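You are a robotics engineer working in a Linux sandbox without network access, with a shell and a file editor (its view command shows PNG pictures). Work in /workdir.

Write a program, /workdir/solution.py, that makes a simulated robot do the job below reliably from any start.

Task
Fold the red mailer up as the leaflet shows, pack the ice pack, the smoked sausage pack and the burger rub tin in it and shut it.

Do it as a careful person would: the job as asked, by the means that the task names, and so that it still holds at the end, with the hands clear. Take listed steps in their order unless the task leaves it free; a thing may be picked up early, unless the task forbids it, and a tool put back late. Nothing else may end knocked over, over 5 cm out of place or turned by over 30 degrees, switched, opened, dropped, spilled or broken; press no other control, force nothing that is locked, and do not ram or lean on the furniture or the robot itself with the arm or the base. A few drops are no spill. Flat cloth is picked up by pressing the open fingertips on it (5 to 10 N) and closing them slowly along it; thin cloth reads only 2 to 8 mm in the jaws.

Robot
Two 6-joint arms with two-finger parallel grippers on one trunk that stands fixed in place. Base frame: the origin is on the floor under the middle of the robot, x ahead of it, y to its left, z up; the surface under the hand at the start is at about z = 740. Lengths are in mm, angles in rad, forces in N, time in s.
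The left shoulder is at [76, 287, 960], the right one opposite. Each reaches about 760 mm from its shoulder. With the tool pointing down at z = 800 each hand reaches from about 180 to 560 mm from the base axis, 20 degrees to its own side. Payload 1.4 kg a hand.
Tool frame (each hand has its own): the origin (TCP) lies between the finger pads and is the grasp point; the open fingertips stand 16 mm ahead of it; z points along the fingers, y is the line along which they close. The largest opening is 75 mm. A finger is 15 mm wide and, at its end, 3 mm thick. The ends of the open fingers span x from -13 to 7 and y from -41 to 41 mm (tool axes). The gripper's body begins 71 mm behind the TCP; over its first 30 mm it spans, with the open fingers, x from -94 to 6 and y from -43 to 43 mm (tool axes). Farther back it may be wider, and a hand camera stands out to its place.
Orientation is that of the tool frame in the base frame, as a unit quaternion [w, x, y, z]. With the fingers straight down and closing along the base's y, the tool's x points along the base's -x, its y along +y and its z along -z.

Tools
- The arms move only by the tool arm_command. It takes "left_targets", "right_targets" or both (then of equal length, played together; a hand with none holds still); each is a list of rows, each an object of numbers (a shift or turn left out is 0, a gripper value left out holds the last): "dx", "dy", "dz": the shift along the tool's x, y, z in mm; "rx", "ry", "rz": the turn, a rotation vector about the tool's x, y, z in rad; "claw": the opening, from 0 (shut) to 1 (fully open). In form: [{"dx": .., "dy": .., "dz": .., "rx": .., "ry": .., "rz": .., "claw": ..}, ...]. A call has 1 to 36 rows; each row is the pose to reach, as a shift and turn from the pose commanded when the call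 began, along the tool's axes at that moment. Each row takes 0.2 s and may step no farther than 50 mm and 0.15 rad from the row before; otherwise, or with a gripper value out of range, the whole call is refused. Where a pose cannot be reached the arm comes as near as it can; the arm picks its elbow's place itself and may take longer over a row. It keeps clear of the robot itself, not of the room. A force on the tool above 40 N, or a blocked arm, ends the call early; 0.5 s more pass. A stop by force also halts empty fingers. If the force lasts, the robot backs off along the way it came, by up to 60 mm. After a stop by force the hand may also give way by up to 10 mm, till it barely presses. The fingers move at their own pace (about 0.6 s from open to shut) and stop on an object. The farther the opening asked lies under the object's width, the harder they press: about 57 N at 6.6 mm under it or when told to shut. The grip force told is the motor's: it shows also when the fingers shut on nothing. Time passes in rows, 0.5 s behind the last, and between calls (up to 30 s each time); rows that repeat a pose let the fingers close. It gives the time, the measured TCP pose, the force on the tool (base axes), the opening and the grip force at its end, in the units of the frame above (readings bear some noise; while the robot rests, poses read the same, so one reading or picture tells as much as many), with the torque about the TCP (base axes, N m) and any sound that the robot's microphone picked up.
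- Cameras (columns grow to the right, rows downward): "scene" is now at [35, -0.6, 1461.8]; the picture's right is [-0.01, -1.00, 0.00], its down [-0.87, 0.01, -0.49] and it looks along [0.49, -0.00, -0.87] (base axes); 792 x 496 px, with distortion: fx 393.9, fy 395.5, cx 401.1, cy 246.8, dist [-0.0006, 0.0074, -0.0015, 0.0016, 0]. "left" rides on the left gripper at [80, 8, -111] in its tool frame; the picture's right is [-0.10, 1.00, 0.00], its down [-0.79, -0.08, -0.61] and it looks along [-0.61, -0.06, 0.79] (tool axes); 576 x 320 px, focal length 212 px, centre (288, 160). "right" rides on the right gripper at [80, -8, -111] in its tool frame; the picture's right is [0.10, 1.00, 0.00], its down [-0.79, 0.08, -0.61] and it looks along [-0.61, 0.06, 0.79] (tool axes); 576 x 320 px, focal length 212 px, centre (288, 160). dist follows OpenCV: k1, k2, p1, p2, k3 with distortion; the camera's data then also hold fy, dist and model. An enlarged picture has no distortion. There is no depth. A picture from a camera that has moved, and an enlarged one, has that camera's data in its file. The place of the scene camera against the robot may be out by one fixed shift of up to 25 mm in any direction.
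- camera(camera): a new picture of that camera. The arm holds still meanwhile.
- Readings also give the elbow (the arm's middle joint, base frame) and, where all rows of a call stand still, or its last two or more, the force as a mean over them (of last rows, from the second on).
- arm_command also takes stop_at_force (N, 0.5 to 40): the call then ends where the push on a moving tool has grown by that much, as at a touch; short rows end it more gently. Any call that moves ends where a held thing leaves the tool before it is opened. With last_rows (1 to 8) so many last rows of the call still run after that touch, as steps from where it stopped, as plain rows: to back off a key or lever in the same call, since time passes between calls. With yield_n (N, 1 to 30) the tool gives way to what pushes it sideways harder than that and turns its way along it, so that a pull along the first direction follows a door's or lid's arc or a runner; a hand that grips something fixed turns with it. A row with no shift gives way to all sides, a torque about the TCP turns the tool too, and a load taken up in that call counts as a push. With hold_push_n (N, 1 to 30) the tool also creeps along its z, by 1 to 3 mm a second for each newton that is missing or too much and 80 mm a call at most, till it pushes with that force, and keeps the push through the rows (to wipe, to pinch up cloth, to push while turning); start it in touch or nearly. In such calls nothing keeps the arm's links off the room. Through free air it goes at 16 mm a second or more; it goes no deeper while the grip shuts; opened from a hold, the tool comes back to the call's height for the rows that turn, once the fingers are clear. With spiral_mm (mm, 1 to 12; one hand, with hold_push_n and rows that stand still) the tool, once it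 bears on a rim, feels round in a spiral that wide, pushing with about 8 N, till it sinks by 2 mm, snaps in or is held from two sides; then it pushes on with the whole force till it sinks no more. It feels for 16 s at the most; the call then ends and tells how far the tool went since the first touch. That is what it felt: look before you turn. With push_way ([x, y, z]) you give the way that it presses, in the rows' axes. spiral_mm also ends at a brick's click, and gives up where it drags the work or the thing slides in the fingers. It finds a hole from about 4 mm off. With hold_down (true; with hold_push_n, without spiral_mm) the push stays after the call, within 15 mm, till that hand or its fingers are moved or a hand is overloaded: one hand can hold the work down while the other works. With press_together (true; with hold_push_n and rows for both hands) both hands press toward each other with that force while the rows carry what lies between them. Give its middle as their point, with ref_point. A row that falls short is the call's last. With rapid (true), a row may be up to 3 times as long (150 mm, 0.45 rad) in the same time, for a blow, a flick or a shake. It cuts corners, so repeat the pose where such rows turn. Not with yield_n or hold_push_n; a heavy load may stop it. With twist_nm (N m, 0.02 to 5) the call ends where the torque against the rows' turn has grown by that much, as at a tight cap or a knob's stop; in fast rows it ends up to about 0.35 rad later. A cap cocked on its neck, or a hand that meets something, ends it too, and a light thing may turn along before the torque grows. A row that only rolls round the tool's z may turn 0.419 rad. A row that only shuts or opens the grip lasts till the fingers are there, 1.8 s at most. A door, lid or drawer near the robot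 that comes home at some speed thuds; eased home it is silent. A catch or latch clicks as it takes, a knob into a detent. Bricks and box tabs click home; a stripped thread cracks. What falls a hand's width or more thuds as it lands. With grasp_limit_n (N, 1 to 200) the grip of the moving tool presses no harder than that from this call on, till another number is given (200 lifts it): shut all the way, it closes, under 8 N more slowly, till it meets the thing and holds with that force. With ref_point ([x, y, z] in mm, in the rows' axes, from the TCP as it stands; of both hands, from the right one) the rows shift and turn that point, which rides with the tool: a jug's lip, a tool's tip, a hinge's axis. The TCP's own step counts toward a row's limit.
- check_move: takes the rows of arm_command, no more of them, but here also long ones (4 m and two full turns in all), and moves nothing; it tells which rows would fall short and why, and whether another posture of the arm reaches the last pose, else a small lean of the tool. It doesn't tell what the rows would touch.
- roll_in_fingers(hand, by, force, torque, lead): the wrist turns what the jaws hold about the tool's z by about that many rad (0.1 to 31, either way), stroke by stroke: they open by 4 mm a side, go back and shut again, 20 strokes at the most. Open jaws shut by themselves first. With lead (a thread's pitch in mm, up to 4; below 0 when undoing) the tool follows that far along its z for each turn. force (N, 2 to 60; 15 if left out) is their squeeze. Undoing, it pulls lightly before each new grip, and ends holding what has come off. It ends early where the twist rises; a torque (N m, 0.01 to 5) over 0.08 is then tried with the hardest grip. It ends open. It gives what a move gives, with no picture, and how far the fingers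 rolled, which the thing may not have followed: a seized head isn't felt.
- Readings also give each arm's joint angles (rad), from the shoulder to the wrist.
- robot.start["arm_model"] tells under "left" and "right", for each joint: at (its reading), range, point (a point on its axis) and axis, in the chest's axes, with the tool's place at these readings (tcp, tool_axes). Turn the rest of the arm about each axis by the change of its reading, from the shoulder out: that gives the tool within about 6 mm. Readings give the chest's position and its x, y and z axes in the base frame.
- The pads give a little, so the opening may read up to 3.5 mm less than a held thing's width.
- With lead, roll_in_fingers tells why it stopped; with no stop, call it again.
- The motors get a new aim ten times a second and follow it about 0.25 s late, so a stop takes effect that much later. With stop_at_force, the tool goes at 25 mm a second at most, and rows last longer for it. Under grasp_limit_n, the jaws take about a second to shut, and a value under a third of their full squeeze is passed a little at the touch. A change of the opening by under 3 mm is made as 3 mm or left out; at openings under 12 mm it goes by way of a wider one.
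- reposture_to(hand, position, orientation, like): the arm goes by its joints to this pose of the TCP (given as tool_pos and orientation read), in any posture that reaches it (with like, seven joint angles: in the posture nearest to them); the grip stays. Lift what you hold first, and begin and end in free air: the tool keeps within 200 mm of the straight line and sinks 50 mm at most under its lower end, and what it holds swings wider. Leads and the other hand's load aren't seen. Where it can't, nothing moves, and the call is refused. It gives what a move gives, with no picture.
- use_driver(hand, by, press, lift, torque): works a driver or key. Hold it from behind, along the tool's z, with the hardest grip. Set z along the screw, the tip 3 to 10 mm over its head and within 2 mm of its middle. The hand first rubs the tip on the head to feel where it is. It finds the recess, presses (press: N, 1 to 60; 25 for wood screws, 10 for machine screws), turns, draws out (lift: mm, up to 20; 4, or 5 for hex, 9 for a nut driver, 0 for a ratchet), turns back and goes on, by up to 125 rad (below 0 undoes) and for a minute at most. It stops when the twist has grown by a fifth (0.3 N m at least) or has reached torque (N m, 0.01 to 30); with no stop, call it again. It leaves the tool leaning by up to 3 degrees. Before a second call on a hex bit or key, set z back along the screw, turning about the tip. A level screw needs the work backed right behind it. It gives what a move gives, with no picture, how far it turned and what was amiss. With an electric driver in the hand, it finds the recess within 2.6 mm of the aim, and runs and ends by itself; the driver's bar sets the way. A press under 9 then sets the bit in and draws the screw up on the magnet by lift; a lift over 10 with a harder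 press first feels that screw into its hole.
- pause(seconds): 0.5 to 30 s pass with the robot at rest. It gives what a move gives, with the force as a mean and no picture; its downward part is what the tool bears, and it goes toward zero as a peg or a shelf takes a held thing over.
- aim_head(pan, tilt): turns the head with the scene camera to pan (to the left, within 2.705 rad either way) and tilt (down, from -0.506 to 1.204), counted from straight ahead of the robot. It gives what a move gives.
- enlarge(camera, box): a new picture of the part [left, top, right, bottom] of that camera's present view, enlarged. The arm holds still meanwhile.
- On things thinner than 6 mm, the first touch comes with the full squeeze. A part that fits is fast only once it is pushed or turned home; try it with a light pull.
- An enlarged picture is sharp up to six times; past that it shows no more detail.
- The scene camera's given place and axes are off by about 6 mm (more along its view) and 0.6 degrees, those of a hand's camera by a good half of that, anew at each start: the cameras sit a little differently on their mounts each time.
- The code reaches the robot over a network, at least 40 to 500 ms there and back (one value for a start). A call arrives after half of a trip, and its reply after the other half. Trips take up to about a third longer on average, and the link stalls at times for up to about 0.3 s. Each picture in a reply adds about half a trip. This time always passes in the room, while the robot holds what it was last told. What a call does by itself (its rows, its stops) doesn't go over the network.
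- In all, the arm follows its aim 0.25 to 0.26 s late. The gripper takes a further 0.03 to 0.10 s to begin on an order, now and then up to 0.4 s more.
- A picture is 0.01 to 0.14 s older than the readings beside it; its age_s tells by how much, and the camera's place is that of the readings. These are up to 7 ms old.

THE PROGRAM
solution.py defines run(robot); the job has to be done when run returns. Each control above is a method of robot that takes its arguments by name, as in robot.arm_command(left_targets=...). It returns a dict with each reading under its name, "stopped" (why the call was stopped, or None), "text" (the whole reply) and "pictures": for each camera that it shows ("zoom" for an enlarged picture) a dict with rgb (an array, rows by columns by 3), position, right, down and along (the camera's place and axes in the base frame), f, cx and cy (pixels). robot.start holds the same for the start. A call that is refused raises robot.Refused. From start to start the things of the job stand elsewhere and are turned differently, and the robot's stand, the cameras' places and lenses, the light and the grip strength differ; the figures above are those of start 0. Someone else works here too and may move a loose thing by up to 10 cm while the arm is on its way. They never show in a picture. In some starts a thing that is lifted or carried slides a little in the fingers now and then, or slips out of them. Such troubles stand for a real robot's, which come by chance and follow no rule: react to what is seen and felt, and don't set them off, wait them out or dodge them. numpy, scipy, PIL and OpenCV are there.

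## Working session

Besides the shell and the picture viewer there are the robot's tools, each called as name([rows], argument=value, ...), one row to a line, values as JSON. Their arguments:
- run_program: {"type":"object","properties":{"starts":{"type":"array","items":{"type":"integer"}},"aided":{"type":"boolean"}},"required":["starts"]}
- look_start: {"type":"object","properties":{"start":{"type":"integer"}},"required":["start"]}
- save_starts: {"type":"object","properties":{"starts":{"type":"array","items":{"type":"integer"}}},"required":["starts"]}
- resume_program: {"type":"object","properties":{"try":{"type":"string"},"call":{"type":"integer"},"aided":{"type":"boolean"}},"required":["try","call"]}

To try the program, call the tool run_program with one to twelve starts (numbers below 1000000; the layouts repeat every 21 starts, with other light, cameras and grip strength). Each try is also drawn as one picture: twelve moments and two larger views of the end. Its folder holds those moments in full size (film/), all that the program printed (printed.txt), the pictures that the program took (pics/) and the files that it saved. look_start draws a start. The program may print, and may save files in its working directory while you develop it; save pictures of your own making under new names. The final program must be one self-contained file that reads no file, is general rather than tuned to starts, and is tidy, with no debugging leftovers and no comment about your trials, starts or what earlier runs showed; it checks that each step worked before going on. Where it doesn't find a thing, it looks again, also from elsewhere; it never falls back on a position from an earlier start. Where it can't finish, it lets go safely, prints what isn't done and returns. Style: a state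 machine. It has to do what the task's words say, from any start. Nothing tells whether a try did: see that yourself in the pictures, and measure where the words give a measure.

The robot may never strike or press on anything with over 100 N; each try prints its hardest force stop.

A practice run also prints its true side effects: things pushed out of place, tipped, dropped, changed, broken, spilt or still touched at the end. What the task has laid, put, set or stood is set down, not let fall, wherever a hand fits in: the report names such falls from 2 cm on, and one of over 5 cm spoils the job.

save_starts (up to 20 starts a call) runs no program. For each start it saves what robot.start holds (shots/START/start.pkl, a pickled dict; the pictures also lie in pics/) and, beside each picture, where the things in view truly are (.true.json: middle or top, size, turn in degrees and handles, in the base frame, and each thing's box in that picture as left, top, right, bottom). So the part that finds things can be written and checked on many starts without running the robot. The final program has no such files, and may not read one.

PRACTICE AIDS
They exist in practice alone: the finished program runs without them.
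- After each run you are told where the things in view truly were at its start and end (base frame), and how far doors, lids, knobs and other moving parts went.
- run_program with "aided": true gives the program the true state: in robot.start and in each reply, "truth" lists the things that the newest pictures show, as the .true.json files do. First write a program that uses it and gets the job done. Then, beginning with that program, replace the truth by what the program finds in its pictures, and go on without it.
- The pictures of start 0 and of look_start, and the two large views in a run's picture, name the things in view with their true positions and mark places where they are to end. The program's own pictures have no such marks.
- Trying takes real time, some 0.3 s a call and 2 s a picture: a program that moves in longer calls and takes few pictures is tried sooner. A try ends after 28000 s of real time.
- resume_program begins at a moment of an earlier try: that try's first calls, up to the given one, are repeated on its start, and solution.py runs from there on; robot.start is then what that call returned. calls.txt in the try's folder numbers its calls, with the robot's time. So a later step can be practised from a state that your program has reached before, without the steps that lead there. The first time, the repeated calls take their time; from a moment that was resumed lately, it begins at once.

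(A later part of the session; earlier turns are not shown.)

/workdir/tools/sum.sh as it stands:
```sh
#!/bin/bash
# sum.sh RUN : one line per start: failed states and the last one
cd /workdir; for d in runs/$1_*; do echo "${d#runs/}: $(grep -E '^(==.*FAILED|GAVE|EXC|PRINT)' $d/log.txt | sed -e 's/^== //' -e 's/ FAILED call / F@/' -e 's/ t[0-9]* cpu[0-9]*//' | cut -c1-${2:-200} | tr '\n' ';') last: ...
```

run_program(starts=[0,1,2,3,4,6,7,8,10,18], aided=true)

```text
start 0: the program ran to its end; ended at 1241 s after 971 calls; force stops 0; side effects: none; picture: runs/063_start0/film.png
truly, at the start (base frame, mm): red mailer middle [389.0, 79.0, 741.0], turned -76.0 degrees; ice pack middle [465.0, -324.0, 749.0], turned -169.0 degrees; red mailer inside top [393.0, 80.0, 743.0], turned -76.0 degrees; smoked sausage pack middle [499.0, 406.0, 749.0], turned -25.0 degrees; burger rub tin middle [360.0, -222.0, 749.0], turned 131.0 degrees; red mailer right front ear middle [325.0, -76.0, 741.0], turned to -0.0 degrees (shut 90.0, open 0.0); red mailer front wall middle [292.0, 55.0, 741.0], turned to 0.0 degrees (shut 90.0, open 0.0); red mailer left front ear middle [261.0, 186.0, 741.0], turned to -0.0 degrees (shut 90.0, open 0.0); red mailer right outer wall middle [424.0, -59.0, 741.0], turned to 0.0 degrees (shut 90.0, open 0.0); red mailer left outer wall middle [355.0, 217.0, 741.0], turned to 0.0 degrees (shut 90.0, open 0.0); red mailer right wall top middle [433.0, -95.0, 741.0], turned to 0.0 degrees (shut 90.0, open 0.0); red mailer right inner wall middle [441.0, -131.0, 741.0], turned to 0.0 degrees (shut 90.0, open 0.0); red mailer left wall top middle [346.0, 254.0, 741.0], turned to 0.0 degrees (shut 90.0, open 0.0); red mailer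 left inner wall middle [337.0, 289.0, 741.0], turned to 0.0 degrees (shut 90.0, open 0.0); red mailer back wall middle [487.0, 103.0, 741.0], turned to -0.0 degrees (shut 90.0, open 0.0); red mailer left back ear middle [453.0, 234.0, 741.0], turned to 0.0 degrees (shut 90.0, open 0.0)
truly, at the end (base frame, mm): red mailer middle [402.0, 1.0, 741.0], turned -92.0 degrees; smoked sausage pack middle [395.0, 0.0, 770.0], turned -90.0 degrees
truly, parts that move: red mailer right front ear turns from 90 (shut) to 0 (open) degrees: -0 at the start, -0 to 170.3 on the way, 89.6 at the end; red mailer front wall turns from 90 (shut) to 0 (open) degrees: 0 at the start, 0 to 113.9 on the way, 89.3 at the end; red mailer left front ear turns from 90 (shut) to 0 (open) degrees: -0 at the start, -0 to 172 on the way, 89.6 at the end; red mailer right outer wall turns from 90 (shut) to 0 (open) degrees: 0 at the start, 0 to 90.5 on the way, 89.6 at the end; red mailer left outer wall turns from 90 (shut) to 0 (open) degrees: 0 at the start, 0 to 90.4 on the way, 89.6 at the end; red mailer right wall top turns from 90 (shut) to 0 (open) degrees: 0 at the start, -0.9 to 91 on the way, 89.8 at the end; red mailer right inner wall turns from 90 (shut) to 0 (open) degrees: 0 at the start, 0 to 138.5 on the way, 89.6 at the end; red mailer left wall top turns from 90 (shut) to 0 (open) degrees: 0 at the start, -1 to 91.1 on the way, 89.9 at the end

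start 1: the program ran to its end; ended at 1057 s after 940 calls; force stops 0; side effects: none; picture: runs/063_start1/film.png
truly, at the start (base frame, mm): red mailer middle [455.0, -21.0, 741.0], turned -142.0 degrees; ice pack middle [525.0, -356.0, 749.0], turned 113.0 degrees; red mailer inside top [458.0, -24.0, 743.0], turned -142.0 degrees; smoked sausage pack middle [434.0, 336.0, 749.0], turned -175.0 degrees; burger rub tin middle [376.0, -396.0, 749.0], turned -42.0 degrees; red mailer right inner wall middle [284.0, -154.0, 741.0], turned to 0.0 degrees (shut 90.0, open 0.0); red mailer right wall top middle [313.0, -131.0, 741.0], turned to 0.0 degrees (shut 90.0, open 0.0); red mailer right front ear middle [288.0, -26.0, 741.0], turned to -0.0 degrees (shut 90.0, open 0.0); red mailer right outer wall middle [343.0, -109.0, 741.0], turned to 0.0 degrees (shut 90.0, open 0.0); red mailer front wall middle [394.0, 58.0, 741.0], turned to 0.0 degrees (shut 90.0, open 0.0); red mailer right back ear middle [410.0, -182.0, 741.0], turned to 0.0 degrees (shut 90.0, open 0.0); red mailer right lid wing middle [482.0, -255.0, 741.0], turned to 0.0 degrees (shut 90.0, open 0.0); red mailer left front ear middle [501.0, 140.0, 741.0], turned to -0.0 degrees (shut 90.0, open 0.0); red mailer back wall middle [517.0, -101.0, 741.0], turned to -0.0 degrees (shut 90.0, open 0.0); red mailer lid middle [578.0, -179.0, 741.0], turned to 0.0 degrees (shut 90.0, open 0.0); red mailer left outer wall middle [568.0, 66.0, 741.0], turned to 0.0 degrees (shut 90.0, open 0.0)
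truly, at the end (base frame, mm): red mailer middle [261.0, 18.0, 741.0], turned -110.0 degrees; ice pack middle [275.0, 15.0, 752.0], turned -106.0 degrees; smoked sausage pack middle [272.0, 21.0, 770.0], turned 71.0 degrees; burger rub tin middle [411.0, -374.0, 749.0], turned -42.0 degrees; red mailer left lid wing middle [308.0, 100.0, 861.0], turned to 99.4 degrees (shut 90.0, open 0.0); red mailer left wall top middle [296.0, 117.0, 810.0], turned to 89.5 degrees (shut 90.0, open 0.0); red mailer left front ear middle [262.0, 130.0, 774.0], turned to 89.6 degrees (shut 90.0, open 0.0); red mailer left outer wall middle [297.0, 121.0, 776.0], turned to 89.6 degrees (shut 90.0, open 0.0); red mailer left inner wall middle [295.0, 114.0, 776.0], turned to 89.9 degrees (shut 90.0, open 0.0)
truly, parts that move: red mailer right inner wall turns from 90 (shut) to 0 (open) degrees: 0 at the start, 0 to 134.6 on the way, 90.1 at the end; red mailer right wall top turns from 90 (shut) to 0 (open) degrees: 0 at the start, -1.1 to 90.7 on the way, 89.3 at the end; red mailer right front ear turns from 90 (shut) to 0 (open) degrees: -0 at the start, -0 to 166.7 on the way, 89.6 at the end; red mailer right outer wall turns from 90 (shut) to 0 (open) degrees: 0 at the start, -0.3 to 90.4 on the way, 89.6 at the end; red mailer front wall turns from 90 (shut) to 0 (open) degrees: 0 at the start, 0 to 114.8 on the way, 89.9 at the end; red mailer right back ear turns from 90 (shut) to 0 (open) degrees: 0 at the start, 0 to 151.3 on the way, 89.6 at the end; red mailer right lid wing turns from 90 (shut) to 0 (open) degrees: 0 at the start, -18 to 172 on the way, 99.5 at the end; red mailer left front ear turns from 90 (shut) to 0 (open) degrees: -0 at the start, -0 to 169.5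 on the way, 89.6 at the end

start 2: the program ran to its end; ended at 724 s after 730 calls; force stops 0; side effects: none; picture: runs/063_start2/film.png
truly, at the start (base frame, mm): red mailer middle [369.0, -1.0, 741.0], turned -90.0 degrees; ice pack middle [520.0, -239.0, 749.0], turned 18.0 degrees; red mailer inside top [373.0, -2.0, 743.0], turned -90.0 degrees; smoked sausage pack middle [484.0, 511.0, 749.0], turned -82.0 degrees; burger rub tin middle [242.0, -207.0, 749.0], turned -26.0 degrees; red mailer left front ear middle [270.0, 134.0, 741.0], turned to -0.0 degrees (shut 90.0, open 0.0); red mailer right front ear middle [269.0, -136.0, 741.0], turned to -0.0 degrees (shut 90.0, open 0.0); red mailer left outer wall middle [370.0, 141.0, 741.0], turned to 0.0 degrees (shut 90.0, open 0.0); red mailer right outer wall middle [368.0, -144.0, 741.0], turned to 0.0 degrees (shut 90.0, open 0.0); red mailer left wall top middle [370.0, 178.0, 741.0], turned to 0.0 degrees (shut 90.0, open 0.0); red mailer right wall top middle [368.0, -181.0, 741.0], turned to 0.0 degrees (shut 90.0, open 0.0); red mailer right inner wall middle [367.0, -218.0, 741.0], turned to 0.0 degrees (shut 90.0, open 0.0); red mailer left inner wall middle [370.0, 215.0, 741.0], turned to 0.0 degrees (shut 90.0, open 0.0); red mailer front wall middle [269.0, -1.0, 741.0], turned to 0.0 degrees (shut 90.0, open 0.0); red mailer left back ear middle [469.0, 133.0, 741.0], turned to 0.0 degrees (shut 90.0, open 0.0); red mailer right back ear middle [467.0, -137.0, 741.0], turned to 0.0 degrees (shut 90.0, open 0.0)
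truly, at the end (base frame, mm): red mailer middle [390.0, -5.0, 741.0], turned -87.0 degrees; ice pack middle [390.0, -2.0, 752.0], turned 94.0 degrees; red mailer inside top [394.0, -5.0, 743.0], turned -87.0 degrees; smoked sausage pack middle [384.0, 0.0, 770.0], turned 93.0 degrees; burger rub tin middle [242.0, -207.0, 749.0], turned -26.0 degrees; red mailer left lid wing middle [450.0, 121.0, 876.0], turned to 0.1 degrees (shut 90.0, open 0.0)
truly, parts that move: red mailer left front ear turns from 90 (shut) to 0 (open) degrees: -0 at the start, -0 to 165.3 on the way, 89.6 at the end; red mailer right front ear turns from 90 (shut) to 0 (open) degrees: -0 at the start, -0 to 171.7 on the way, 89.6 at the end; red mailer left outer wall turns from 90 (shut) to 0 (open) degrees: 0 at the start, 0 to 90.4 on the way, 89.6 at the end; red mailer right outer wall turns from 90 (shut) to 0 (open) degrees: 0 at the start, -0.2 to 90.6 on the way, 89.6 at the end; red mailer left wall top turns from 90 (shut) to 0 (open) degrees: 0 at the start, -0.5 to 91.2 on the way, 90.1 at the end; red mailer right wall top turns from 90 (shut) to 0 (open) degrees: 0 at the start, -0.9 to 91.3 on the way, 90.1 at the end; red mailer right inner wall turns from 90 (shut) to 0 (open) degrees: 0 at the start, 0 to 135.2 on the way, 89.3 at the end; red mailer left inner wall turns from 90 (shut) to 0 (open) degrees: 0 at the start, 0 to 138.9 on the way, 89.3 at the end

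start 3: the program ran to its end; ended at 253 s after 283 calls; force stops 3, the hardest at 60 N; side effects: order box front is still touched; picture: runs/063_start3/film.png
truly, at the start (base frame, mm): red mailer middle [285.0, -121.0, 741.0], turned -73.0 degrees; ice pack middle [461.0, -546.0, 749.0], turned 50.0 degrees; red mailer inside top [289.0, -120.0, 743.0], turned -73.0 degrees; smoked sausage pack middle [372.0, 247.0, 749.0], turned 142.0 degrees; burger rub tin middle [575.0, -335.0, 749.0], turned 138.0 degrees; red mailer left outer wall middle [243.0, 15.0, 741.0], turned to 0.0 degrees (shut 90.0, open 0.0); red mailer right inner wall middle [349.0, -328.0, 741.0], turned to 0.0 degrees (shut 90.0, open 0.0); red mailer left wall top middle [231.0, 51.0, 741.0], turned to 0.0 degrees (shut 90.0, open 0.0); red mailer left back ear middle [339.0, 38.0, 741.0], turned to 0.0 degrees (shut 90.0, open 0.0); red mailer right wall top middle [338.0, -293.0, 741.0], turned to 0.0 degrees (shut 90.0, open 0.0); red mailer right front ear middle [230.0, -279.0, 741.0], turned to -0.0 degrees (shut 90.0, open 0.0); red mailer right outer wall middle [327.0, -257.0, 741.0], turned to 0.0 degrees (shut 90.0, open 0.0); red mailer left inner wall middle [220.0, 86.0, 741.0], turned to 0.0 degrees (shut 90.0, open 0.0); red mailer back wall middle [381.0, -91.0, 741.0], turned to -0.0 degrees (shut 90.0, open 0.0); red mailer left lid wing middle [440.0, 56.0, 741.0], turned to 0.0 degrees (shut 90.0, open 0.0); red mailer right back ear middle [420.0, -220.0, 741.0], turned to 0.0 degrees (shut 90.0, open 0.0)
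truly, at the end (base frame, mm): red mailer middle [432.0, -119.0, 742.0], turned -87.0 degrees; ice pack middle [461.0, -546.0, 749.0], turned 50.0 degrees; red mailer inside top [436.0, -119.0, 743.0], turned -87.0 degrees; smoked sausage pack middle [401.0, 378.0, 749.0], turned -167.0 degrees; burger rub tin middle [411.0, -442.0, 749.0], turned 157.0 degrees; red mailer front wall middle [333.0, -123.0, 747.0], turned to 9.7 degrees (shut 90.0, open 0.0); red mailer left front ear middle [328.0, 12.0, 747.0], turned to 0.9 degrees (shut 90.0, open 0.0); red mailer left outer wall middle [426.0, 24.0, 742.0], turned to 0.3 degrees (shut 90.0, open 0.0); red mailer left wall top middle [425.0, 61.0, 742.0], turned to 0.0 degrees (shut 90.0, open 0.0); red mailer right front ear middle [340.0, -258.0, 747.0], turned to 0.1 degrees (shut 90.0, open 0.0); red mailer left inner wall middle [423.0, 98.0, 742.0], turned to -0.0 degrees (shut 90.0, open 0.0); red mailer back wall middle [533.0, -114.0, 742.0], turned to -0.1 degrees (shut 90.0, open 0.0); red mailer left back ear middle [526.0, 20.0, 742.0], turned to 0.0 degrees (shut 90.0, open 0.0); red mailer right outer wall middle [439.0, -261.0, 742.0], turned to 0.2 degrees (shut 90.0, open 0.0); red mailer right wall top middle [440.0, -298.0, 742.0], turned to -0.0 degrees (shut 90.0, open 0.0); red mailer right back ear middle [537.0, -249.0, 742.0], turned to 0.1 degrees (shut 90.0, open 0.0)
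truly, parts that move: red mailer left outer wall turns from 90 (shut) to 0 (open) degrees: 0 at the start, 0 to 0.7 on the way, 0.3 at the end; red mailer right inner wall turns from 90 (shut) to 0 (open) degrees: 0 at the start, 0 to 0 on the way, -0 at the end; red mailer left wall top turns from 90 (shut) to 0 (open) degrees: 0 at the start, 0 to 0 on the way, 0 at the end; red mailer left back ear turns from 90 (shut) to 0 (open) degrees: 0 at the start, 0 to 0 on the way, 0 at the end; red mailer right wall top turns from 90 (shut) to 0 (open) degrees: 0 at the start, 0 to 0 on the way, -0 at the end; red mailer right front ear turns from 90 (shut) to 0 (open) degrees: -0 at the start, -0 to 0.1 on the way, 0.1 at the end; red mailer right outer wall turns from 90 (shut) to 0 (open) degrees: 0 at the start, 0 to 0.4 on the way, 0.2 at the end; red mailer left inner wall turns from 90 (shut) to 0 (open) degrees: 0 at the start, 0 to 0 on the way, -0 at the end

start 4: the program ran to its end; ended at 1190 s after 977 calls; force stops 0; side effects: none; picture: runs/063_start4/film.png
truly, at the start (base frame, mm): red mailer middle [381.0, 6.0, 741.0], turned -69.0 degrees; ice pack middle [626.0, -225.0, 749.0], turned 151.0 degrees; red mailer inside top [385.0, 7.0, 743.0], turned -69.0 degrees; smoked sausage pack middle [299.0, 380.0, 749.0], turned 117.0 degrees; burger rub tin middle [391.0, -455.0, 749.0], turned -142.0 degrees; red mailer left outer wall middle [330.0, 139.0, 741.0], turned to 0.0 degrees (shut 90.0, open 0.0); red mailer right front ear middle [336.0, -155.0, 741.0], turned to -0.0 degrees (shut 90.0, open 0.0); red mailer left front ear middle [240.0, 97.0, 741.0], turned to -0.0 degrees (shut 90.0, open 0.0); red mailer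 left wall top middle [317.0, 174.0, 741.0], turned to 0.0 degrees (shut 90.0, open 0.0); red mailer front wall middle [287.0, -30.0, 741.0], turned to 0.0 degrees (shut 90.0, open 0.0); red mailer left inner wall middle [304.0, 209.0, 741.0], turned to 0.0 degrees (shut 90.0, open 0.0); red mailer right wall top middle [445.0, -162.0, 741.0], turned to 0.0 degrees (shut 90.0, open 0.0); red mailer right inner wall middle [458.0, -196.0, 741.0], turned to 0.0 degrees (shut 90.0, open 0.0); red mailer left back ear middle [426.0, 168.0, 741.0], turned to 0.0 degrees (shut 90.0, open 0.0); red mailer right outer wall middle [432.0, -127.0, 741.0], turned to 0.0 degrees (shut 90.0, open 0.0); red mailer back wall middle [475.0, 42.0, 741.0], turned to -0.0 degrees (shut 90.0, open 0.0)
truly, at the end (base frame, mm): red mailer middle [394.0, -9.0, 741.0], turned -97.0 degrees; smoked sausage pack middle [386.0, -1.0, 770.0], turned 83.0 degrees
truly, parts that move: red mailer left outer wall turns from 90 (shut) to 0 (open) degrees: 0 at the start, 0 to 90.5 on the way, 89.6 at the end; red mailer right front ear turns from 90 (shut) to 0 (open) degrees: -0 at the start, -0 to 172 on the way, 89.6 at the end; red mailer left front ear turns from 90 (shut) to 0 (open) degrees: -0 at the start, -0 to 169 on the way, 89.6 at the end; red mailer left wall top turns from 90 (shut) to 0 (open) degrees: 0 at the start, -1.2 to 90 on the way, 88.6 at the end; red mailer front wall turns from 90 (shut) to 0 (open) degrees: 0 at the start, 0 to 113.7 on the way, 89.2 at the end; red mailer left inner wall turns from 90 (shut) to 0 (open) degrees: 0 at the start, -0.1 to 137.9 on the way, 90.8 at the end; red mailer right wall top turns from 90 (shut) to 0 (open) degrees: 0 at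 the start, -0.8 to 91.1 on the way, 89.6 at the end; red mailer right inner wall turns from 90 (shut) to 0 (open) degrees: 0 at the start, 0 to 136.5 on the way, 89.8 at the end

start 6: the program ran to its end; ended at 1147 s after 962 calls; force stops 0; side effects: none; picture: runs/063_start6/film.png
truly, at the start (base frame, mm): red mailer middle [393.0, 57.0, 741.0], turned -93.0 degrees; ice pack middle [406.0, -319.0, 749.0], turned 164.0 degrees; red mailer inside top [397.0, 57.0, 743.0], turned -93.0 degrees; smoked sausage pack middle [303.0, 396.0, 749.0], turned 46.0 degrees; burger rub tin middle [539.0, -229.0, 749.0], turned 97.0 degrees; red mailer right front ear middle [288.0, -73.0, 741.0], turned to -0.0 degrees (shut 90.0, open 0.0); red mailer front wall middle [293.0, 62.0, 741.0], turned to 0.0 degrees (shut 90.0, open 0.0); red mailer left front ear middle [300.0, 196.0, 741.0], turned to -0.0 degrees (shut 90.0, open 0.0); red mailer right wall top middle [385.0, -123.0, 741.0], turned to 0.0 degrees (shut 90.0, open 0.0); red mailer right inner wall middle [383.0, -159.0, 741.0], turned to 0.0 degrees (shut 90.0, open 0.0); red mailer right outer wall middle [386.0, -85.0, 741.0], turned to 0.0 degrees (shut 90.0, open 0.0); red mailer left outer wall middle [399.0, 199.0, 741.0], turned to 0.0 degrees (shut 90.0, open 0.0); red mailer left wall top middle [401.0, 237.0, 741.0], turned to 0.0 degrees (shut 90.0, open 0.0); red mailer left inner wall middle [403.0, 273.0, 741.0], turned to 0.0 degrees (shut 90.0, open 0.0); red mailer right back ear middle [486.0, -82.0, 741.0], turned to 0.0 degrees (shut 90.0, open 0.0); red mailer left back ear middle [498.0, 187.0, 741.0], turned to 0.0 degrees (shut 90.0, open 0.0)
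truly, at the end (base frame, mm): red mailer middle [391.0, 7.0, 741.0], turned -95.0 degrees; smoked sausage pack middle [384.0, 15.0, 770.0], turned -94.0 degrees
truly, parts that move: red mailer right front ear turns from 90 (shut) to 0 (open) degrees: -0 at the start, -0 to 171.6 on the way, 89.6 at the end; red mailer front wall turns from 90 (shut) to 0 (open) degrees: 0 at the start, 0 to 113.5 on the way, 89.2 at the end; red mailer left front ear turns from 90 (shut) to 0 (open) degrees: -0 at the start, -0 to 167.4 on the way, 89.6 at the end; red mailer right wall top turns from 90 (shut) to 0 (open) degrees: 0 at the start, -0.9 to 90.6 on the way, 89.4 at the end; red mailer right inner wall turns from 90 (shut) to 0 (open) degrees: 0 at the start, 0 to 134.8 on the way, 90 at the end; red mailer right outer wall turns from 90 (shut) to 0 (open) degrees: 0 at the start, -0.1 to 90.5 on the way, 89.6 at the end; red mailer left outer wall turns from 90 (shut) to 0 (open) degrees: 0 at the start, 0 to 90.4 on the way, 89.6 at the end; red mailer left wall top turns from 90 (shut) to 0 (open) degrees: 0 at the start, -0.5 to 90.7 on the way, 89.4 at the end

start 7: the program ran to its end; ended at 1188 s after 966 calls; force stops 0; side effects: none; picture: runs/063_start7/film.png
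truly, at the start (base frame, mm): red mailer middle [395.0, 51.0, 741.0], turned -86.0 degrees; ice pack middle [435.0, -265.0, 749.0], turned 174.0 degrees; red mailer inside top [399.0, 51.0, 743.0], turned -86.0 degrees; smoked sausage pack middle [345.0, 481.0, 749.0], turned 136.0 degrees; burger rub tin middle [295.0, -374.0, 749.0], turned 124.0 degrees; red mailer left outer wall middle [385.0, 193.0, 741.0], turned to 0.0 degrees (shut 90.0, open 0.0); red mailer right front ear middle [305.0, -90.0, 741.0], turned to -0.0 degrees (shut 90.0, open 0.0); red mailer left wall top middle [382.0, 231.0, 741.0], turned to 0.0 degrees (shut 90.0, open 0.0); red mailer left front ear middle [286.0, 179.0, 741.0], turned to -0.0 degrees (shut 90.0, open 0.0); red mailer left inner wall middle [379.0, 267.0, 741.0], turned to 0.0 degrees (shut 90.0, open 0.0); red mailer right wall top middle [407.0, -128.0, 741.0], turned to 0.0 degrees (shut 90.0, open 0.0); red mailer right inner wall middle [410.0, -165.0, 741.0], turned to 0.0 degrees (shut 90.0, open 0.0); red mailer right outer wall middle [405.0, -91.0, 741.0], turned to 0.0 degrees (shut 90.0, open 0.0); red mailer left back ear middle [484.0, 193.0, 741.0], turned to 0.0 degrees (shut 90.0, open 0.0); red mailer front wall middle [295.0, 44.0, 741.0], turned to 0.0 degrees (shut 90.0, open 0.0); red mailer back wall middle [495.0, 58.0, 741.0], turned to -0.0 degrees (shut 90.0, open 0.0)
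truly, at the end (base frame, mm): red mailer middle [406.0, -3.0, 741.0], turned -96.0 degrees; smoked sausage pack middle [399.0, -1.0, 770.0], turned 86.0 degrees; burger rub tin middle [392.0, -7.0, 788.0], turned -94.0 degrees; leaflet middle [620.0, 483.0, 873.0], turned -107.0 degrees
truly, parts that move: red mailer left outer wall turns from 90 (shut) to 0 (open) degrees: 0 at the start, 0 to 90.4 on the way, 89.6 at the end; red mailer right front ear turns from 90 (shut) to 0 (open) degrees: -0 at the start, -0 to 169.2 on the way, 89.6 at the end; red mailer left wall top turns from 90 (shut) to 0 (open) degrees: 0 at the start, -0.5 to 87.7 on the way, 86.4 at the end; red mailer left front ear turns from 90 (shut) to 0 (open) degrees: -0 at the start, -0 to 172 on the way, 89.6 at the end; red mailer left inner wall turns from 90 (shut) to 0 (open) degrees: 0 at the start, 0 to 138.7 on the way, 93 at the end; red mailer right wall top turns from 90 (shut) to 0 (open) degrees: 0 at the start, -0.7 to 91.6 on the way, 90 at the end; red mailer right inner wall turns from 90 (shut) to 0 (open) degrees: 0 at the start, 0 to 136.9 on the way, 89.4 at the end; red mailer right outer wall turns from 90 (shut) to 0 (open) degrees: 0 at the start, -0.1 to 90.5 on the way, 89.6 at the end

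start 8: the program ran to its end; ended at 1080 s after 940 calls; force stops 1, the hardest at 40 N; side effects: none; picture: runs/063_start8/film.png
truly, at the start (base frame, mm): red mailer middle [308.0, 8.0, 741.0], turned -82.0 degrees; ice pack middle [498.0, -438.0, 749.0], turned 142.0 degrees; red mailer inside top [312.0, 8.0, 743.0], turned -82.0 degrees; smoked sausage pack middle [370.0, 338.0, 749.0], turned 155.0 degrees; burger rub tin middle [463.0, -264.0, 749.0], turned -174.0 degrees; red mailer right wall top middle [331.0, -170.0, 741.0], turned to 0.0 degrees (shut 90.0, open 0.0); red mailer right inner wall middle [336.0, -207.0, 741.0], turned to 0.0 degrees (shut 90.0, open 0.0); red mailer right outer wall middle [326.0, -133.0, 741.0], turned to 0.0 degrees (shut 90.0, open 0.0); red mailer right back ear middle [424.0, -113.0, 741.0], turned to 0.0 degrees (shut 90.0, open 0.0); red mailer right front ear middle [227.0, -139.0, 741.0], turned to -0.0 degrees (shut 90.0, open 0.0); red mailer front wall middle [208.0, -5.0, 741.0], turned to 0.0 degrees (shut 90.0, open 0.0); red mailer left outer wall middle [289.0, 149.0, 741.0], turned to 0.0 degrees (shut 90.0, open 0.0); red mailer left front ear middle [192.0, 129.0, 741.0], turned to -0.0 degrees (shut 90.0, open 0.0); red mailer left wall top middle [284.0, 186.0, 741.0], turned to 0.0 degrees (shut 90.0, open 0.0); red mailer back wall middle [408.0, 21.0, 741.0], turned to -0.0 degrees (shut 90.0, open 0.0); red mailer left back ear middle [388.0, 155.0, 741.0], turned to 0.0 degrees (shut 90.0, open 0.0)
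truly, at the end (base frame, mm): red mailer middle [390.0, -7.0, 741.0], turned -94.0 degrees; smoked sausage pack middle [381.0, -9.0, 770.0], turned 87.0 degrees
truly, parts that move: red mailer right wall top turns from 90 (shut) to 0 (open) degrees: 0 at the start, -1.4 to 91.7 on the way, 90.2 at the end; red mailer right inner wall turns from 90 (shut) to 0 (open) degrees: 0 at the start, 0 to 126.3 on the way, 89.2 at the end; red mailer right outer wall turns from 90 (shut) to 0 (open) degrees: 0 at the start, 0 to 90.4 on the way, 89.6 at the end; red mailer right back ear turns from 90 (shut) to 0 (open) degrees: 0 at the start, 0 to 154.8 on the way, 89.6 at the end; red mailer right front ear turns from 90 (shut) to 0 (open) degrees: -0 at the start, -0 to 172 on the way, 89.6 at the end; red mailer front wall turns from 90 (shut) to 0 (open) degrees: 0 at the start, 0 to 114.2 on the way, 89.2 at the end; red mailer left outer wall turns from 90 (shut) to 0 (open) degrees: 0 at the start, 0 to 90.4 on the way, 89.6 at the end; red mailer left front ear turns from 90 (shut) to 0 (open) degrees: -0 at the start, -0 to 169 on the way, 89.6 at the end

start 10: the program ran to its end; ended at 1010 s after 966 calls; force stops 0; side effects: order box lid is still touched; picture: runs/063_start10/film.png
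truly, at the start (base frame, mm): red mailer middle [329.0, -82.0, 741.0], turned -89.0 degrees; ice pack middle [650.0, -300.0, 749.0], turned 130.0 degrees; red mailer inside top [333.0, -81.0, 743.0], turned -89.0 degrees; smoked sausage pack middle [461.0, 356.0, 749.0], turned 138.0 degrees; burger rub tin middle [326.0, -415.0, 749.0], turned -67.0 degrees; red mailer left front ear middle [227.0, 52.0, 741.0], turned to -0.0 degrees (shut 90.0, open 0.0); red mailer left outer wall middle [326.0, 61.0, 741.0], turned to 0.0 degrees (shut 90.0, open 0.0); red mailer left wall top middle [326.0, 98.0, 741.0], turned to 0.0 degrees (shut 90.0, open 0.0); red mailer left inner wall middle [325.0, 135.0, 741.0], turned to 0.0 degrees (shut 90.0, open 0.0); red mailer front wall middle [229.0, -83.0, 741.0], turned to 0.0 degrees (shut 90.0, open 0.0); red mailer left back ear middle [426.0, 55.0, 741.0], turned to 0.0 degrees (shut 90.0, open 0.0); red mailer right outer wall middle [331.0, -224.0, 741.0], turned to 0.0 degrees (shut 90.0, open 0.0); red mailer right wall top middle [332.0, -261.0, 741.0], turned to 0.0 degrees (shut 90.0, open 0.0); red mailer right inner wall middle [332.0, -298.0, 741.0], turned to 0.0 degrees (shut 90.0, open 0.0); red mailer back wall middle [429.0, -80.0, 741.0], turned to -0.0 degrees (shut 90.0, open 0.0); red mailer right front ear middle [232.0, -218.0, 741.0], turned to -0.0 degrees (shut 90.0, open 0.0)
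truly, at the end (base frame, mm): red mailer middle [313.0, 6.0, 741.0], turned -106.0 degrees; ice pack middle [320.0, 1.0, 752.0], turned -103.0 degrees; smoked sausage pack middle [318.0, 12.0, 770.0], turned 76.0 degrees; burger rub tin middle [310.0, 6.0, 788.0], turned 76.0 degrees; red mailer lid middle [342.0, -2.0, 864.0], turned to 31.7 degrees (shut 90.0, open 0.0); red mailer right lid wing middle [294.0, -85.0, 851.0], turned to 98.0 degrees (shut 90.0, open 0.0); red mailer back wall middle [376.0, -12.0, 776.0], turned to 91.1 degrees (shut 90.0, open 0.0); red mailer tuck flap middle [281.0, 16.0, 905.0], turned to 82.3 degrees (shut 90.0, open 0.0); red mailer right wall top middle [283.0, -94.0, 810.0], turned to 89.5 degrees (shut 90.0, open 0.0); red mailer right inner wall middle [284.0, -91.0, 776.0], turned to 89.9 degrees (shut 90.0, open 0.0); red mailer left lid wing middle [347.0, 93.0, 851.0], turned to 99.2 degrees (shut 90.0, open 0.0); red mailer right outer wall middle [282.0, -98.0, 776.0], turned to 89.6 degrees (shut 90.0, open 0.0); red mailer right front ear middle [248.0, -84.0, 774.0], turned to 89.6 degrees (shut 90.0, open 0.0); red mailer front wall middle [249.0, 25.0, 775.0], turned to 89.9 degrees (shut 90.0, open 0.0); red mailer left wall top middle [342.0, 107.0, 810.0], turned to 88.6 degrees (shut 90.0, open 0.0); red mailer left front ear middle [307.0, 118.0, 774.0], turned to 89.6 degrees (shut 90.0, open 0.0)
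truly, parts that move: red mailer left front ear turns from 90 (shut) to 0 (open) degrees: -0 at the start, -0 to 170.3 on the way, 89.6 at the end; red mailer left outer wall turns from 90 (shut) to 0 (open) degrees: 0 at the start, 0 to 90.4 on the way, 89.6 at the end; red mailer left wall top turns from 90 (shut) to 0 (open) degrees: 0 at the start, -0.9 to 89.9 on the way, 88.6 at the end; red mailer left inner wall turns from 90 (shut) to 0 (open) degrees: 0 at the start, -0.1 to 138.3 on the way, 90.8 at the end; red mailer front wall turns from 90 (shut) to 0 (open) degrees: 0 at the start, 0 to 114 on the way, 89.9 at the end; red mailer left back ear turns from 90 (shut) to 0 (open) degrees: 0 at the start, 0 to 159.4 on the way, 89.6 at the end; red mailer right outer wall turns from 90 (shut) to 0 (open) degrees: 0 at the start, 0 to 90.5 on the way, 89.6 at the end; red mailer right wall top turns from 90 (shut) to 0 (open) degrees: 0 at the start, -0.7 to 91.1 on the way, 89.5 at the end

start 18: the program ran to its end; ended at 1132 s after 1005 calls; force stops 0; side effects: none; picture: runs/063_start18/film.png
truly, at the start (base frame, mm): red mailer middle [384.0, -9.0, 741.0], turned -173.0 degrees; ice pack middle [459.0, -394.0, 749.0], turned 22.0 degrees; red mailer inside top [385.0, -13.0, 743.0], turned -173.0 degrees; smoked sausage pack middle [357.0, 254.0, 749.0], turned -47.0 degrees; burger rub tin middle [296.0, -414.0, 749.0], turned 127.0 degrees; red mailer right lid wing middle [288.0, -224.0, 741.0], turned to 0.0 degrees (shut 90.0, open 0.0); red mailer lid middle [410.0, -207.0, 741.0], turned to 0.0 degrees (shut 90.0, open 0.0); red mailer right front ear middle [238.0, 72.0, 741.0], turned to -0.0 degrees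 (shut 90.0, open 0.0); red mailer right outer wall middle [243.0, -27.0, 741.0], turned to -0.0 degrees (shut 90.0, open 0.0); red mailer right back ear middle [263.0, -125.0, 741.0], turned to 0.0 degrees (shut 90.0, open 0.0); red mailer right wall top middle [206.0, -32.0, 741.0], turned to -0.0 degrees (shut 90.0, open 0.0); red mailer tuck flap middle [422.0, -302.0, 741.0], turned to -0.0 degrees (shut 90.0, open 0.0); red mailer back wall middle [397.0, -109.0, 741.0], turned to -0.0 degrees (shut 90.0, open 0.0); red mailer right inner wall middle [169.0, -37.0, 741.0], turned to -0.0 degrees (shut 90.0, open 0.0); red mailer front wall middle [372.0, 90.0, 741.0], turned to 0.0 degrees (shut 90.0, open 0.0); red mailer left lid wing middle [532.0, -192.0, 741.0], turned to 0.0 degrees (shut 90.0, open 0.0)
truly, at the end (base frame, mm): red mailer middle [385.0, -2.0, 741.0], turned -97.0 degrees; smoked sausage pack middle [378.0, -2.0, 770.0], turned -96.0 degrees; leaflet middle [590.0, 462.0, 873.0], turned -83.0 degrees
truly, parts that move: red mailer right lid wing turns from 90 (shut) to 0 (open) degrees: 0 at the start, -16.4 to 172 on the way, 99.8 at the end; red mailer lid turns from 90 (shut) to 0 (open) degrees: 0 at the start, -9.2 to 91 on the way, 90.9 at the end; red mailer right front ear turns from 90 (shut) to 0 (open) degrees: -0 at the start, -0 to 171.4 on the way, 89.6 at the end; red mailer right outer wall turns from 90 (shut) to 0 (open) degrees: -0 at the start, -0.2 to 90.6 on the way, 89.6 at the end; red mailer right back ear turns from 90 (shut) to 0 (open) degrees: 0 at the start, -6.2 to 155.7 on the way, 89.6 at the end; red mailer right wall top turns from 90 (shut) to 0 (open) degrees: -0 at the start, -0.9 to 90.4 on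 the way, 89.3 at the end; red mailer tuck flap turns from 90 (shut) to 0 (open) degrees: -0 at the start, -0 to 138 on the way, 88.7 at the end; red mailer back wall turns from 90 (shut) to 0 (open) degrees: -0 at the start, -0 to 113.8 on the way, 91.1 at the end
```

```bash
cd /workdir; tools/sum.sh 063 130
```

```text
063_start0:  last: press_home ok call 971 t1240 cpu0
063_start1: press_home F@940;GAVE UP; last: press_home FAILED call 940 t1055 cpu2
063_start10: pack ice F@697;shut F@966;GAVE UP; last: shut FAILED call 966 t1009 cpu2
063_start18: back_ear right F@345; last: press_home ok call 1005 t1131 cpu0
063_start2: pack tin F@698;pack tin F@706;pack tin F@714;pack tin F@722;pack tin F@730;GAVE UP; last: pack tin FAILED call 730 t716 cpu1
063_start3: PRINT lift_front: the left arm does not reach so far;lift_front F@206;PRINT lift_front: the left arm does not reach so far;lift_front F@228;grip_front F@271;PRINT lift_front: the left arm does not reach so far;lift_front F@283;GAVE UP; last: lift_front FAILED call 283 t253 cpu0
063_start4:  last: press_home ok call 977 t1190 cpu0
063_start6:  last: press_home ok call 962 t1147 cpu0
063_start7:  last: press_home ok call 966 t1187 cpu0
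063_start8:  last: press_home ok call 940 t1080 cpu0
```

```bash
cd /workdir; cat > tools/lg.sh <<'E'
#!/bin/bash
# lg.sh RUNDIR FROM_REGEX [TO_REGEX] [width]
sed -n "/$2/,${3:+/$3/}${3:-\$}p" /dev/null 2>/dev/null
awk -v a="$2" -v b="$3" '$0~a{p=1} p{print} p&&b!=""&&$0~b{exit}' /workdir/runs/$1/log.txt | sed -E 's/ [LR](Fear|Bear|inner|top)[-+][0-9]+//g' | cut -c1-${4:-160}
E
chmod +x tools/lg.sh; tools/lg.sh 063_start1 "== release right" ; echo; tools/lg.sh 063_start10 "== release right"; echo;  tools/lg.sh 063_start3 "== survey" "" 130 | head -60
```

```text
== release right ok call 875 t987 cpu0
879 r lower at 72,36,200 err 1,1,-1 F 4,-4,1 w50/0 | 
881 r lower at 57,35,199 err -0,0,-1 F 4,-3,1 w50/0 | lid=4
883 r lower at 42,35,197 err 1,-0,-1 F 2,-1,3 w50/0 | back=91 lid=10
885 r lower at 29,35,194 err 3,-0,1 F 3,-2,3 w50/0 | lid=16
887 r lower at 13,35,189 err 4,-0,2 F 2,-1,2 w50/0 | lid=23
889 r lower at -4,35,181 err 3,-0,3 F 0,1,2 w50/0 | lid=31 @389,-2,2,0 t0
891 r lower at -4,35,145 err -2,-0,-0 F -0,1,1 w50/0 | lid=38 @382,-3,1,-2 t0 ice@385,-4,12,-91 t0 smo@377,1,30,86 t0
893 r lower at -15,35,133 err -4,0,-2 F 1,1,3 w50/0 | lid=32 @350,-2,1,-4 t0 ice@358,-2,12,-92 t0 smo@351,2,30,84 t0
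894 look d21.7,-2.5,2.1 lid+13 ag0.94 | 
== lower_lid ok call 894 t1004 cpu0
898 l guide at -74,60,102 err -13,5,-9 F -4,0,0 w0/15 | tuck=109 @342,-6,1,-8 t0 ice@349,-6,12,-96 t0 smo@343,0,30,80 t0
898 r lid at -5,35,134 err 8,0,-1 F 4,-1,2 w50/0 | 
900 l guide at -61,61,96 err -11,6,-8 F -6,1,-0 w0/16 | lid=34 tuck=115 @344,-7,1,-13 t0 ice@349,-8,12,-101 t0 smo@345,-1,30,76 t0
900 r lid at -5,36,134 err 9,1,1 F 3,-1,2 w50/0 | 
902 l guide at -56,60,92 err -5,5,-3 F -2,2,3 w0/15 | @346,-10,1,-17 t0 ice@351,-11,12,-104 t0 smo@348,-3,30,73 t0
902 r lid at -6,38,133 err 13,3,7 F 2,2,2 w50/0 | 
904 l guide at -56,61,85 err -3,6,-4 F -3,2,0 w0/15 | lid=40
904 r lid at -9,37,129 err 15,2,11 F 2,2,4 w50/0 | 
906 l guide at -56,61,84 err -1,6,-3 F -3,3,0 w0/15 | 
906 r lid at -7,36,125 err 20,1,14 F -0,5,6 w50/0 | 
908 l guide at -56,61,83 err 2,6,-1 F -3,2,1 w0/15 | 
908 r lid at -2,35,118 err 27,0,13 F 3,2,4 w50/0 | 
910 l away at -84,57,91 err -1,2,-3 F 5,-1,-1 w0/15 | lid=38 tuck=99 @335,-9,1,-19 t0 ice@342,-10,12,-106 t0 smo@340,-3,30,71 t0
913 look d30.0,-0.2,18.8 back+5 lid+47 Louter-4 Router+4 ag0.94 | lid=32 tuck=82 @324,-4,1,-21 t0 ice@333,-6,12,-107 t0 smo@330,1,30,70 t0
== shut ok call 913 t1021 cpu0
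915 r lid at -31,37,95 err 9,2,-0 F 3,-0,1 w50/0 | lid=28 @275,11,1,-23 t0 ice@288,7,12,-109 t0 smo@286,14,30,67 t0
917 r lid at -35,35,87 err 8,0,2 F 0,2,3 w50/0 | lid=25 @267,15,1,-23 t0 ice@281,11,12,-109 t0 smo@279,18,30,67 t0
919 r lid at -32,35,81 err 12,0,4 F 1,2,5 w50/0 | 
921 r lid at -29,35,74 err 14,-0,3 F 2,1,4 w50/0 | lid=23
923 r lid at -28,36,70 err 15,1,1 F 1,1,9 w50/0 | tuck=91
925 r lid at -27,37,63 err 16,2,-5 F 2,0,15 w50/0 | tuck=105
927 r lid at -27,38,61 err 17,3,-6 F -0,3,22 w50/0 | 
930 r off at -35,39,93 err 3,4,-4 F 0,1,-1 w50/0 | lid=21 tuck=82 @263,19,1,-20 t0 ice@277,16,12,-106 t0 smo@274,22,30,70 t0
940 look d-1.0,-4.4,0.5 lid+42 tuck+8 Louter-4 ag1.00 | 
== press_home FAILED call 940 t1055 cpu2
GAVE UP

== release right ok call 926 t978 cpu0
930 r lower at 73,36,199 err 1,1,-1 F 2,-2,1 w50/0 | 
932 r lower at 59,36,199 err 0,1,-2 F -1,3,-0 w50/0 | lid=4
934 r lower at 41,35,197 err -1,0,-1 F 1,0,2 w50/0 | back=91 lid=10
936 r lower at 29,35,194 err 2,0,-0 F 3,-1,2 w50/0 | lid=16
938 r lower at 14,35,189 err 4,0,2 F 3,-0,2 w50/0 | lid=23
940 r lower at -3,35,181 err 3,0,3 F 1,1,1 w50/0 | lid=30 @390,3,1,0 t0
942 r lower at -2,35,147 err -1,-0,0 F 2,-1,1 w50/0 | lid=39 @388,2,1,0 t0 ice@388,-1,12,-90 t0 smo@383,8,30,88 t0 bur@374,0,48,88 t0
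944 r lower at -14,35,135 err -3,0,-1 F 1,0,1 w50/0 | lid=35 @358,2,1,-2 t0 ice@361,-2,12,-92 t0 smo@357,8,30,86 t0 bur@349,0,48,86 t0
945 look d11.0,-1.4,6.9 lid+5 ag0.99 | 
== lower_lid ok call 945 t992 cpu0
949 l guide at -73,59,98 err -7,4,-6 F -3,1,1 w0/41 | tuck=104 @342,0,1,-7 t0 ice@346,-4,12,-96 t0 smo@342,6,30,82 t0 bur@334,0,48,82 t0
949 r lid at -8,34,135 err 12,-1,5 F 3,1,3 w50/0 | 
951 l guide at -61,59,93 err -5,4,-5 F -3,0,-0 w0/41 | lid=33 tuck=115 @340,0,1,-9 t0
951 r lid at -8,34,135 err 13,-1,6 F 4,-0,2 w50/0 | 
953 l guide at -60,60,85 err -4,5,-4 F -3,2,1 w0/42 | lid=37 @342,0,1,-11 t0 ice@346,-4,12,-99 t0 smo@344,5,30,79 t0 bur@335,0,48,79 t0
953 r lid at -11,34,131 err 15,-1,10 F 0,1,3 w50/0 | 
955 l guide at -61,61,78 err -3,6,-4 F -4,3,3 w0/42 | lid=41
955 r lid at -11,34,123 err 19,-1,10 F 1,2,2 w50/0 | 
957 l guide at -61,62,75 err -2,7,-5 F -3,2,1 w0/42 | @343,0,1,-13 t0
957 r lid at -11,33,120 err 22,-2,13 F 3,1,3 w50/0 | 
959 l guide at -61,62,74 err 1,7,-3 F -3,2,1 w0/41 | lid=43
959 r lid at -6,33,113 err 29,-2,13 F 3,1,5 w50/0 | 
961 l away at -89,59,83 err -2,4,-4 F -2,0,1 w0/42 | tuck=96 @335,0,1,-13 t0 ice@341,-5,12,-100 t0 smo@339,5,30,78 t0 bur@331,0,48,78 t0
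966 look d0.7,1.3,-0.3 lid+25 tuck+22 ag1.00 | lid=32 tuck=82 @311,6,1,-16 t0 ice@318,1,12,-103 t0 smo@316,12,30,75 t0 bur@308,6,48,75 t0
== shut FAILED call 966 t1009 cpu2
GAVE UP

== survey ok call 81 t87 cpu5
82 look d0.1,-0.2,0.0  ag1.00 | @281,-119,1,16 t0 ice@456,-545,9,49 t0 smo@369,247,9,141 t0 bur@571,-334,9,137 t0
83 search ice 1.09 d-8,1,-3 @449,-544,46
84 search smo 1.27 d0,-4,-1 @370,244,141
85 search bur 1.02 d-0,-1,-0 @571,-336,138
89 l aside smo (array([400., 380.]), 13) at 185,623,246 err 0,1,0 F 0,-1,-0 w75/0 | 
94 search smo 1.11 d0,-1,-1 @370,247,141
94 l over 1.11 [-2.  2.] at 177,345,65 err 2,-0,2 F 2,-1,0 w75/0 | 
99 l picked at 191,326,7 err 1,0,0 F -1,-1,-1 w41/14 | 
111 l placed at 256,444,7 err -2,-0,0 F 0,1,3 w41/14 | smo@399,378,9,-167 t1
119 r aside bur (array([ 400., -440.]), -22) at -112,351,245 err -1,0,1 F 0,1,-1 w75/0 | 
124 search bur 0.90 d-2,-0,1 @569,-335,139
124 r over 0.90 [-2. -1.] at 200,268,66 err 1,0,3 F -0,0,-1 w75/0 | 
131 r picked at 212,289,7 err -1,-1,1 F 0,-1,-1 w54/15 | 
143 r placed at 23,343,15 err 3,3,8 F -1,-2,7 w53/13 | bur@407,-441,9,156 t0
148 look d0.1,-0.3,0.0  ag1.00 | 
149 search ice 1.09 d-8,1,1 @449,-544,51
150 search smo 1.20 d3,-2,2 @402,377,15
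151 search bur 1.02 d-1,-1,0 @406,-442,157
== clear ok call 151 t140 cpu3
152 look d0.1,-0.3,0.0  ag1.00 | 
165 look d-0.2,-1.2,-0.6  ag1.00 | @369,-86,2,3 t0
== square ok call 165 t159 cpu1
173 l shut at -67,49,5 err -2,-1,2 F -0,-1,11 w67/5 | 
179 l top at -29,34,-8 err 38,-15,-12 F -1,0,18 w26/0 | front=3 @389,-98,2,2 t0
184 look d-0.2,-0.5,-0.3  ag1.00 | @380,-90,2,1 t0
196 l shut at -65,49,4 err -2,-1,2 F -2,1,10 w70/6 | 
  STOP 202  9 (left hand): the force on the tool passed its limit at 60 N (the readings are from after the stop); the commanded po
206 l top at -56,38,7 err 2,-4,1 F -3,3,0 w28/0 | front=11 @390,-95,2,1 t0
PRINT lift_front: the left arm does not reach so far
== lift_front FAILED call 206 t194 cpu1
218 l shut at -69,48,5 err -0,-2,3 F -4,5,10 w60/8 | front=8 @386,-95,2,1 t0
  STOP 224  13 (left hand): the force on the tool passed its limit at 43 N (the readings are from after the stop); the commanded p
228 l top at -8,-0,15 err -0,2,-4 F 7,-8,-2 w36/0 | front=15 @434,-134,2,-2 t0
PRINT lift_front: the left arm does not reach so far
== lift_front FAILED call 228 t211 cpu0
238 l shut at -71,49,4 err -2,-1,2 F 0,0,7 w59/3 | front=4 @427,-129,7,-2 t5
  STOP 244  9 (left hand): the force on the tool passed its limit at 51 N (the readings are from after the stop); the commanded po
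248 l top at -58,42,0 err -0,-1,0 F 1,-0,0 w26/0 | back=-2 @427,-130,4,0 t2
253 look d-23.9,-1.7,0.3 front+29 ag0.93 | front=9 back=0 @429,-118,2,1 t0
== lift_front ok call 253 t230 cpu0
263 l jam at -102,44,25 err 2,0,0 F 2,-4,-2 w26/0 | 
265 l grab at -81,50,39 err -4,6,-6 F -1,1,-0 w0/39 | 
271 look d-0.0,-0.7,0.2  ag1.00 | 
== grip_front FAILED call 271 t244 cpu0
279 l shut at -67,49,3 err -3,-1,1 F -1,0,10 w67/5 | 
PRINT lift_front: the left arm does not reach so far
== lift_front FAILED call 283 t253 cpu0
GAVE UP
```

```bash
cd /workdir; tools/lg.sh 063_start1 "== pack sausage" "== pack tin"; echo; tools/lg.sh 063_start2 "== survey" "== clear" 120| grep -v search; tools/lg.sh 063_start2 "== pack sausage" "== pack tin"; echo; for s in 0 4 6 7 8 18; do tools/lg.sh 063_start$s "== release right" "== lower_lid" 100| tail -4 | head -3; done; grep -h "search bur" runs/063*/log.txt | awk '{print $4}' | sort -n | tr '\n' ' '
```

```text
== pack sausage ok call 731 t806 cpu1
732 look d0.1,-0.6,-0.0 ag1.00 | 
733 search bur 0.95 d1,-1,-1 @374,-397,136
739 search bur 0.94 d-1,-1,0 @372,-397,138
739 r over 0.94 [-1. -1.] at -59,371,64 err 1,0,2 F -0,-0,0 w75/0 | 
746 r picked at -23,393,19 err 19,3,12 F 0,-0,5 w0/22 | bur@411,-374,9,-41 t0
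752 look d0.1,-0.5,-0.0 ag1.00 | bur@408,-374,9,-42 t0
753 search bur 0.24  
753 r inbox bur 0.24 None at -153,494,241 err 1,-1,-3 F -0,-1,-2 w75/0 | 
== pack tin ok call 753 t830 cpu1

== survey ok call 81 t90 cpu5
82 look d0.4,0.0,-0.0  ag1.00 | @370,-1,1,0 t0 ice@522,-239,9,18 t0 smo@483,510,9,-81 t0 bur@244,-208,9,-25 t0
89 r aside ice (array([ 400., -380.]), -13) at -99,520,245 err -1,2,1 F -3,-4,-2 w75/0 | 
94 r over 1.12 [-3. -2.] at 125,246,66 err 3,2,3 F 0,0,0 w75/0 | 
101 r picked at 148,237,10 err 2,1,3 F -1,1,0 w55/17 | 
113 r placed at 29,378,10 err 1,-0,4 F -0,1,6 w55/17 | ice@402,-380,9,-13 t0
121 r aside bur None at -103,504,241 err 2,-2,-3 F 2,-1,-2 w75/0 | 
122 look d0.4,-0.0,-0.0  ag1.00 | 
129 r aside bur None at -103,504,241 err 2,-2,-3 F 2,-1,-2 w75/0 | 
130 look d0.5,0.1,-0.0  ag1.00 | 
137 r aside bur None at -103,504,241 err 2,-2,-3 F 2,-1,-2 w75/0 | 
== clear ok call 137 t118 cpu3
== pack sausage ok call 690 t716 cpu1
691 look d0.5,0.5,0.5 ag1.00 | 
692 search bur 0.95 d2,-1,1 @246,-209,156
698 r aside bur None at -158,493,246 err -1,-1,2 F 0,-0,-1 w75/0 | 
== pack tin FAILED call 698 t716 cpu0

924 r lower at -3,34,147 err -1,-1,1 F -1,2,1 w50/0 | lid=41 @392,0,1,2 t0
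926 r lower at -13,35,137 err -2,-0,1 F 1,-2,2 w50/0 | lid=50
927 look d0.4,0.0,0.3 ag1.00 | 
930 r lower at -3,35,147 err -1,-0,1 F 0,1,2 w50/0 | lid=39 @386,-1,1,-1 t0 ice@387,-1,12,-90 t0 smo
932 r lower at -11,34,137 err 0,-1,2 F -0,1,2 w50/0 | lid=46
933 look d0.6,-0.2,0.4 ag1.00 | 
915 r lower at -1,36,148 err -2,1,1 F 1,1,1 w50/0 | lid=38
917 r lower at -11,34,138 err -1,-1,1 F -0,0,1 w50/0 | lid=46
918 look d0.5,-0.9,-0.1 ag1.00 | 
919 r lower at -5,34,146 err -1,-1,1 F -2,4,0 w50/0 | lid=41
921 r lower at -13,34,135 err 1,-1,1 F 0,1,2 w50/0 | lid=49
922 look d0.2,0.5,0.1 ag1.00 | 
893 r lower at -2,35,147 err -1,-0,1 F -1,1,2 w50/0 | lid=40
895 r lower at -11,33,137 err 1,-2,1 F -3,4,0 w50/0 | lid=47
896 look d0.4,1.0,0.7 ag1.00 | 
958 r lower at -4,35,146 err -1,0,0 F 0,1,0 w50/0 | lid=39 @381,-3,1,-2 t0 ice@382,-3,12,87 t0 smo@3
960 r lower at -10,34,137 err 2,-1,2 F 4,-2,1 w50/0 | lid=45
961 look d-0.1,-0.2,-0.7 ag1.00 | 
0.24 0.55 0.57 0.62 0.66 0.67 0.69 0.71 0.72 0.83 0.85 0.85 0.86 0.86 0.87 0.88 0.89 0.89 0.90 0.90 0.91 0.92 0.92 0.94 0.95 0.95 0.95 0.95 0.95 0.95 0.95 0.95 0.96 0.96 0.96 0.96 0.96 0.96 0.96 0.96 0.97 0.99 0.99 0.99 0.99 1.00 1.00 1.00 1.00 1.00 1.00 1.01 1.01 1.01 1.02 1.02 
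```

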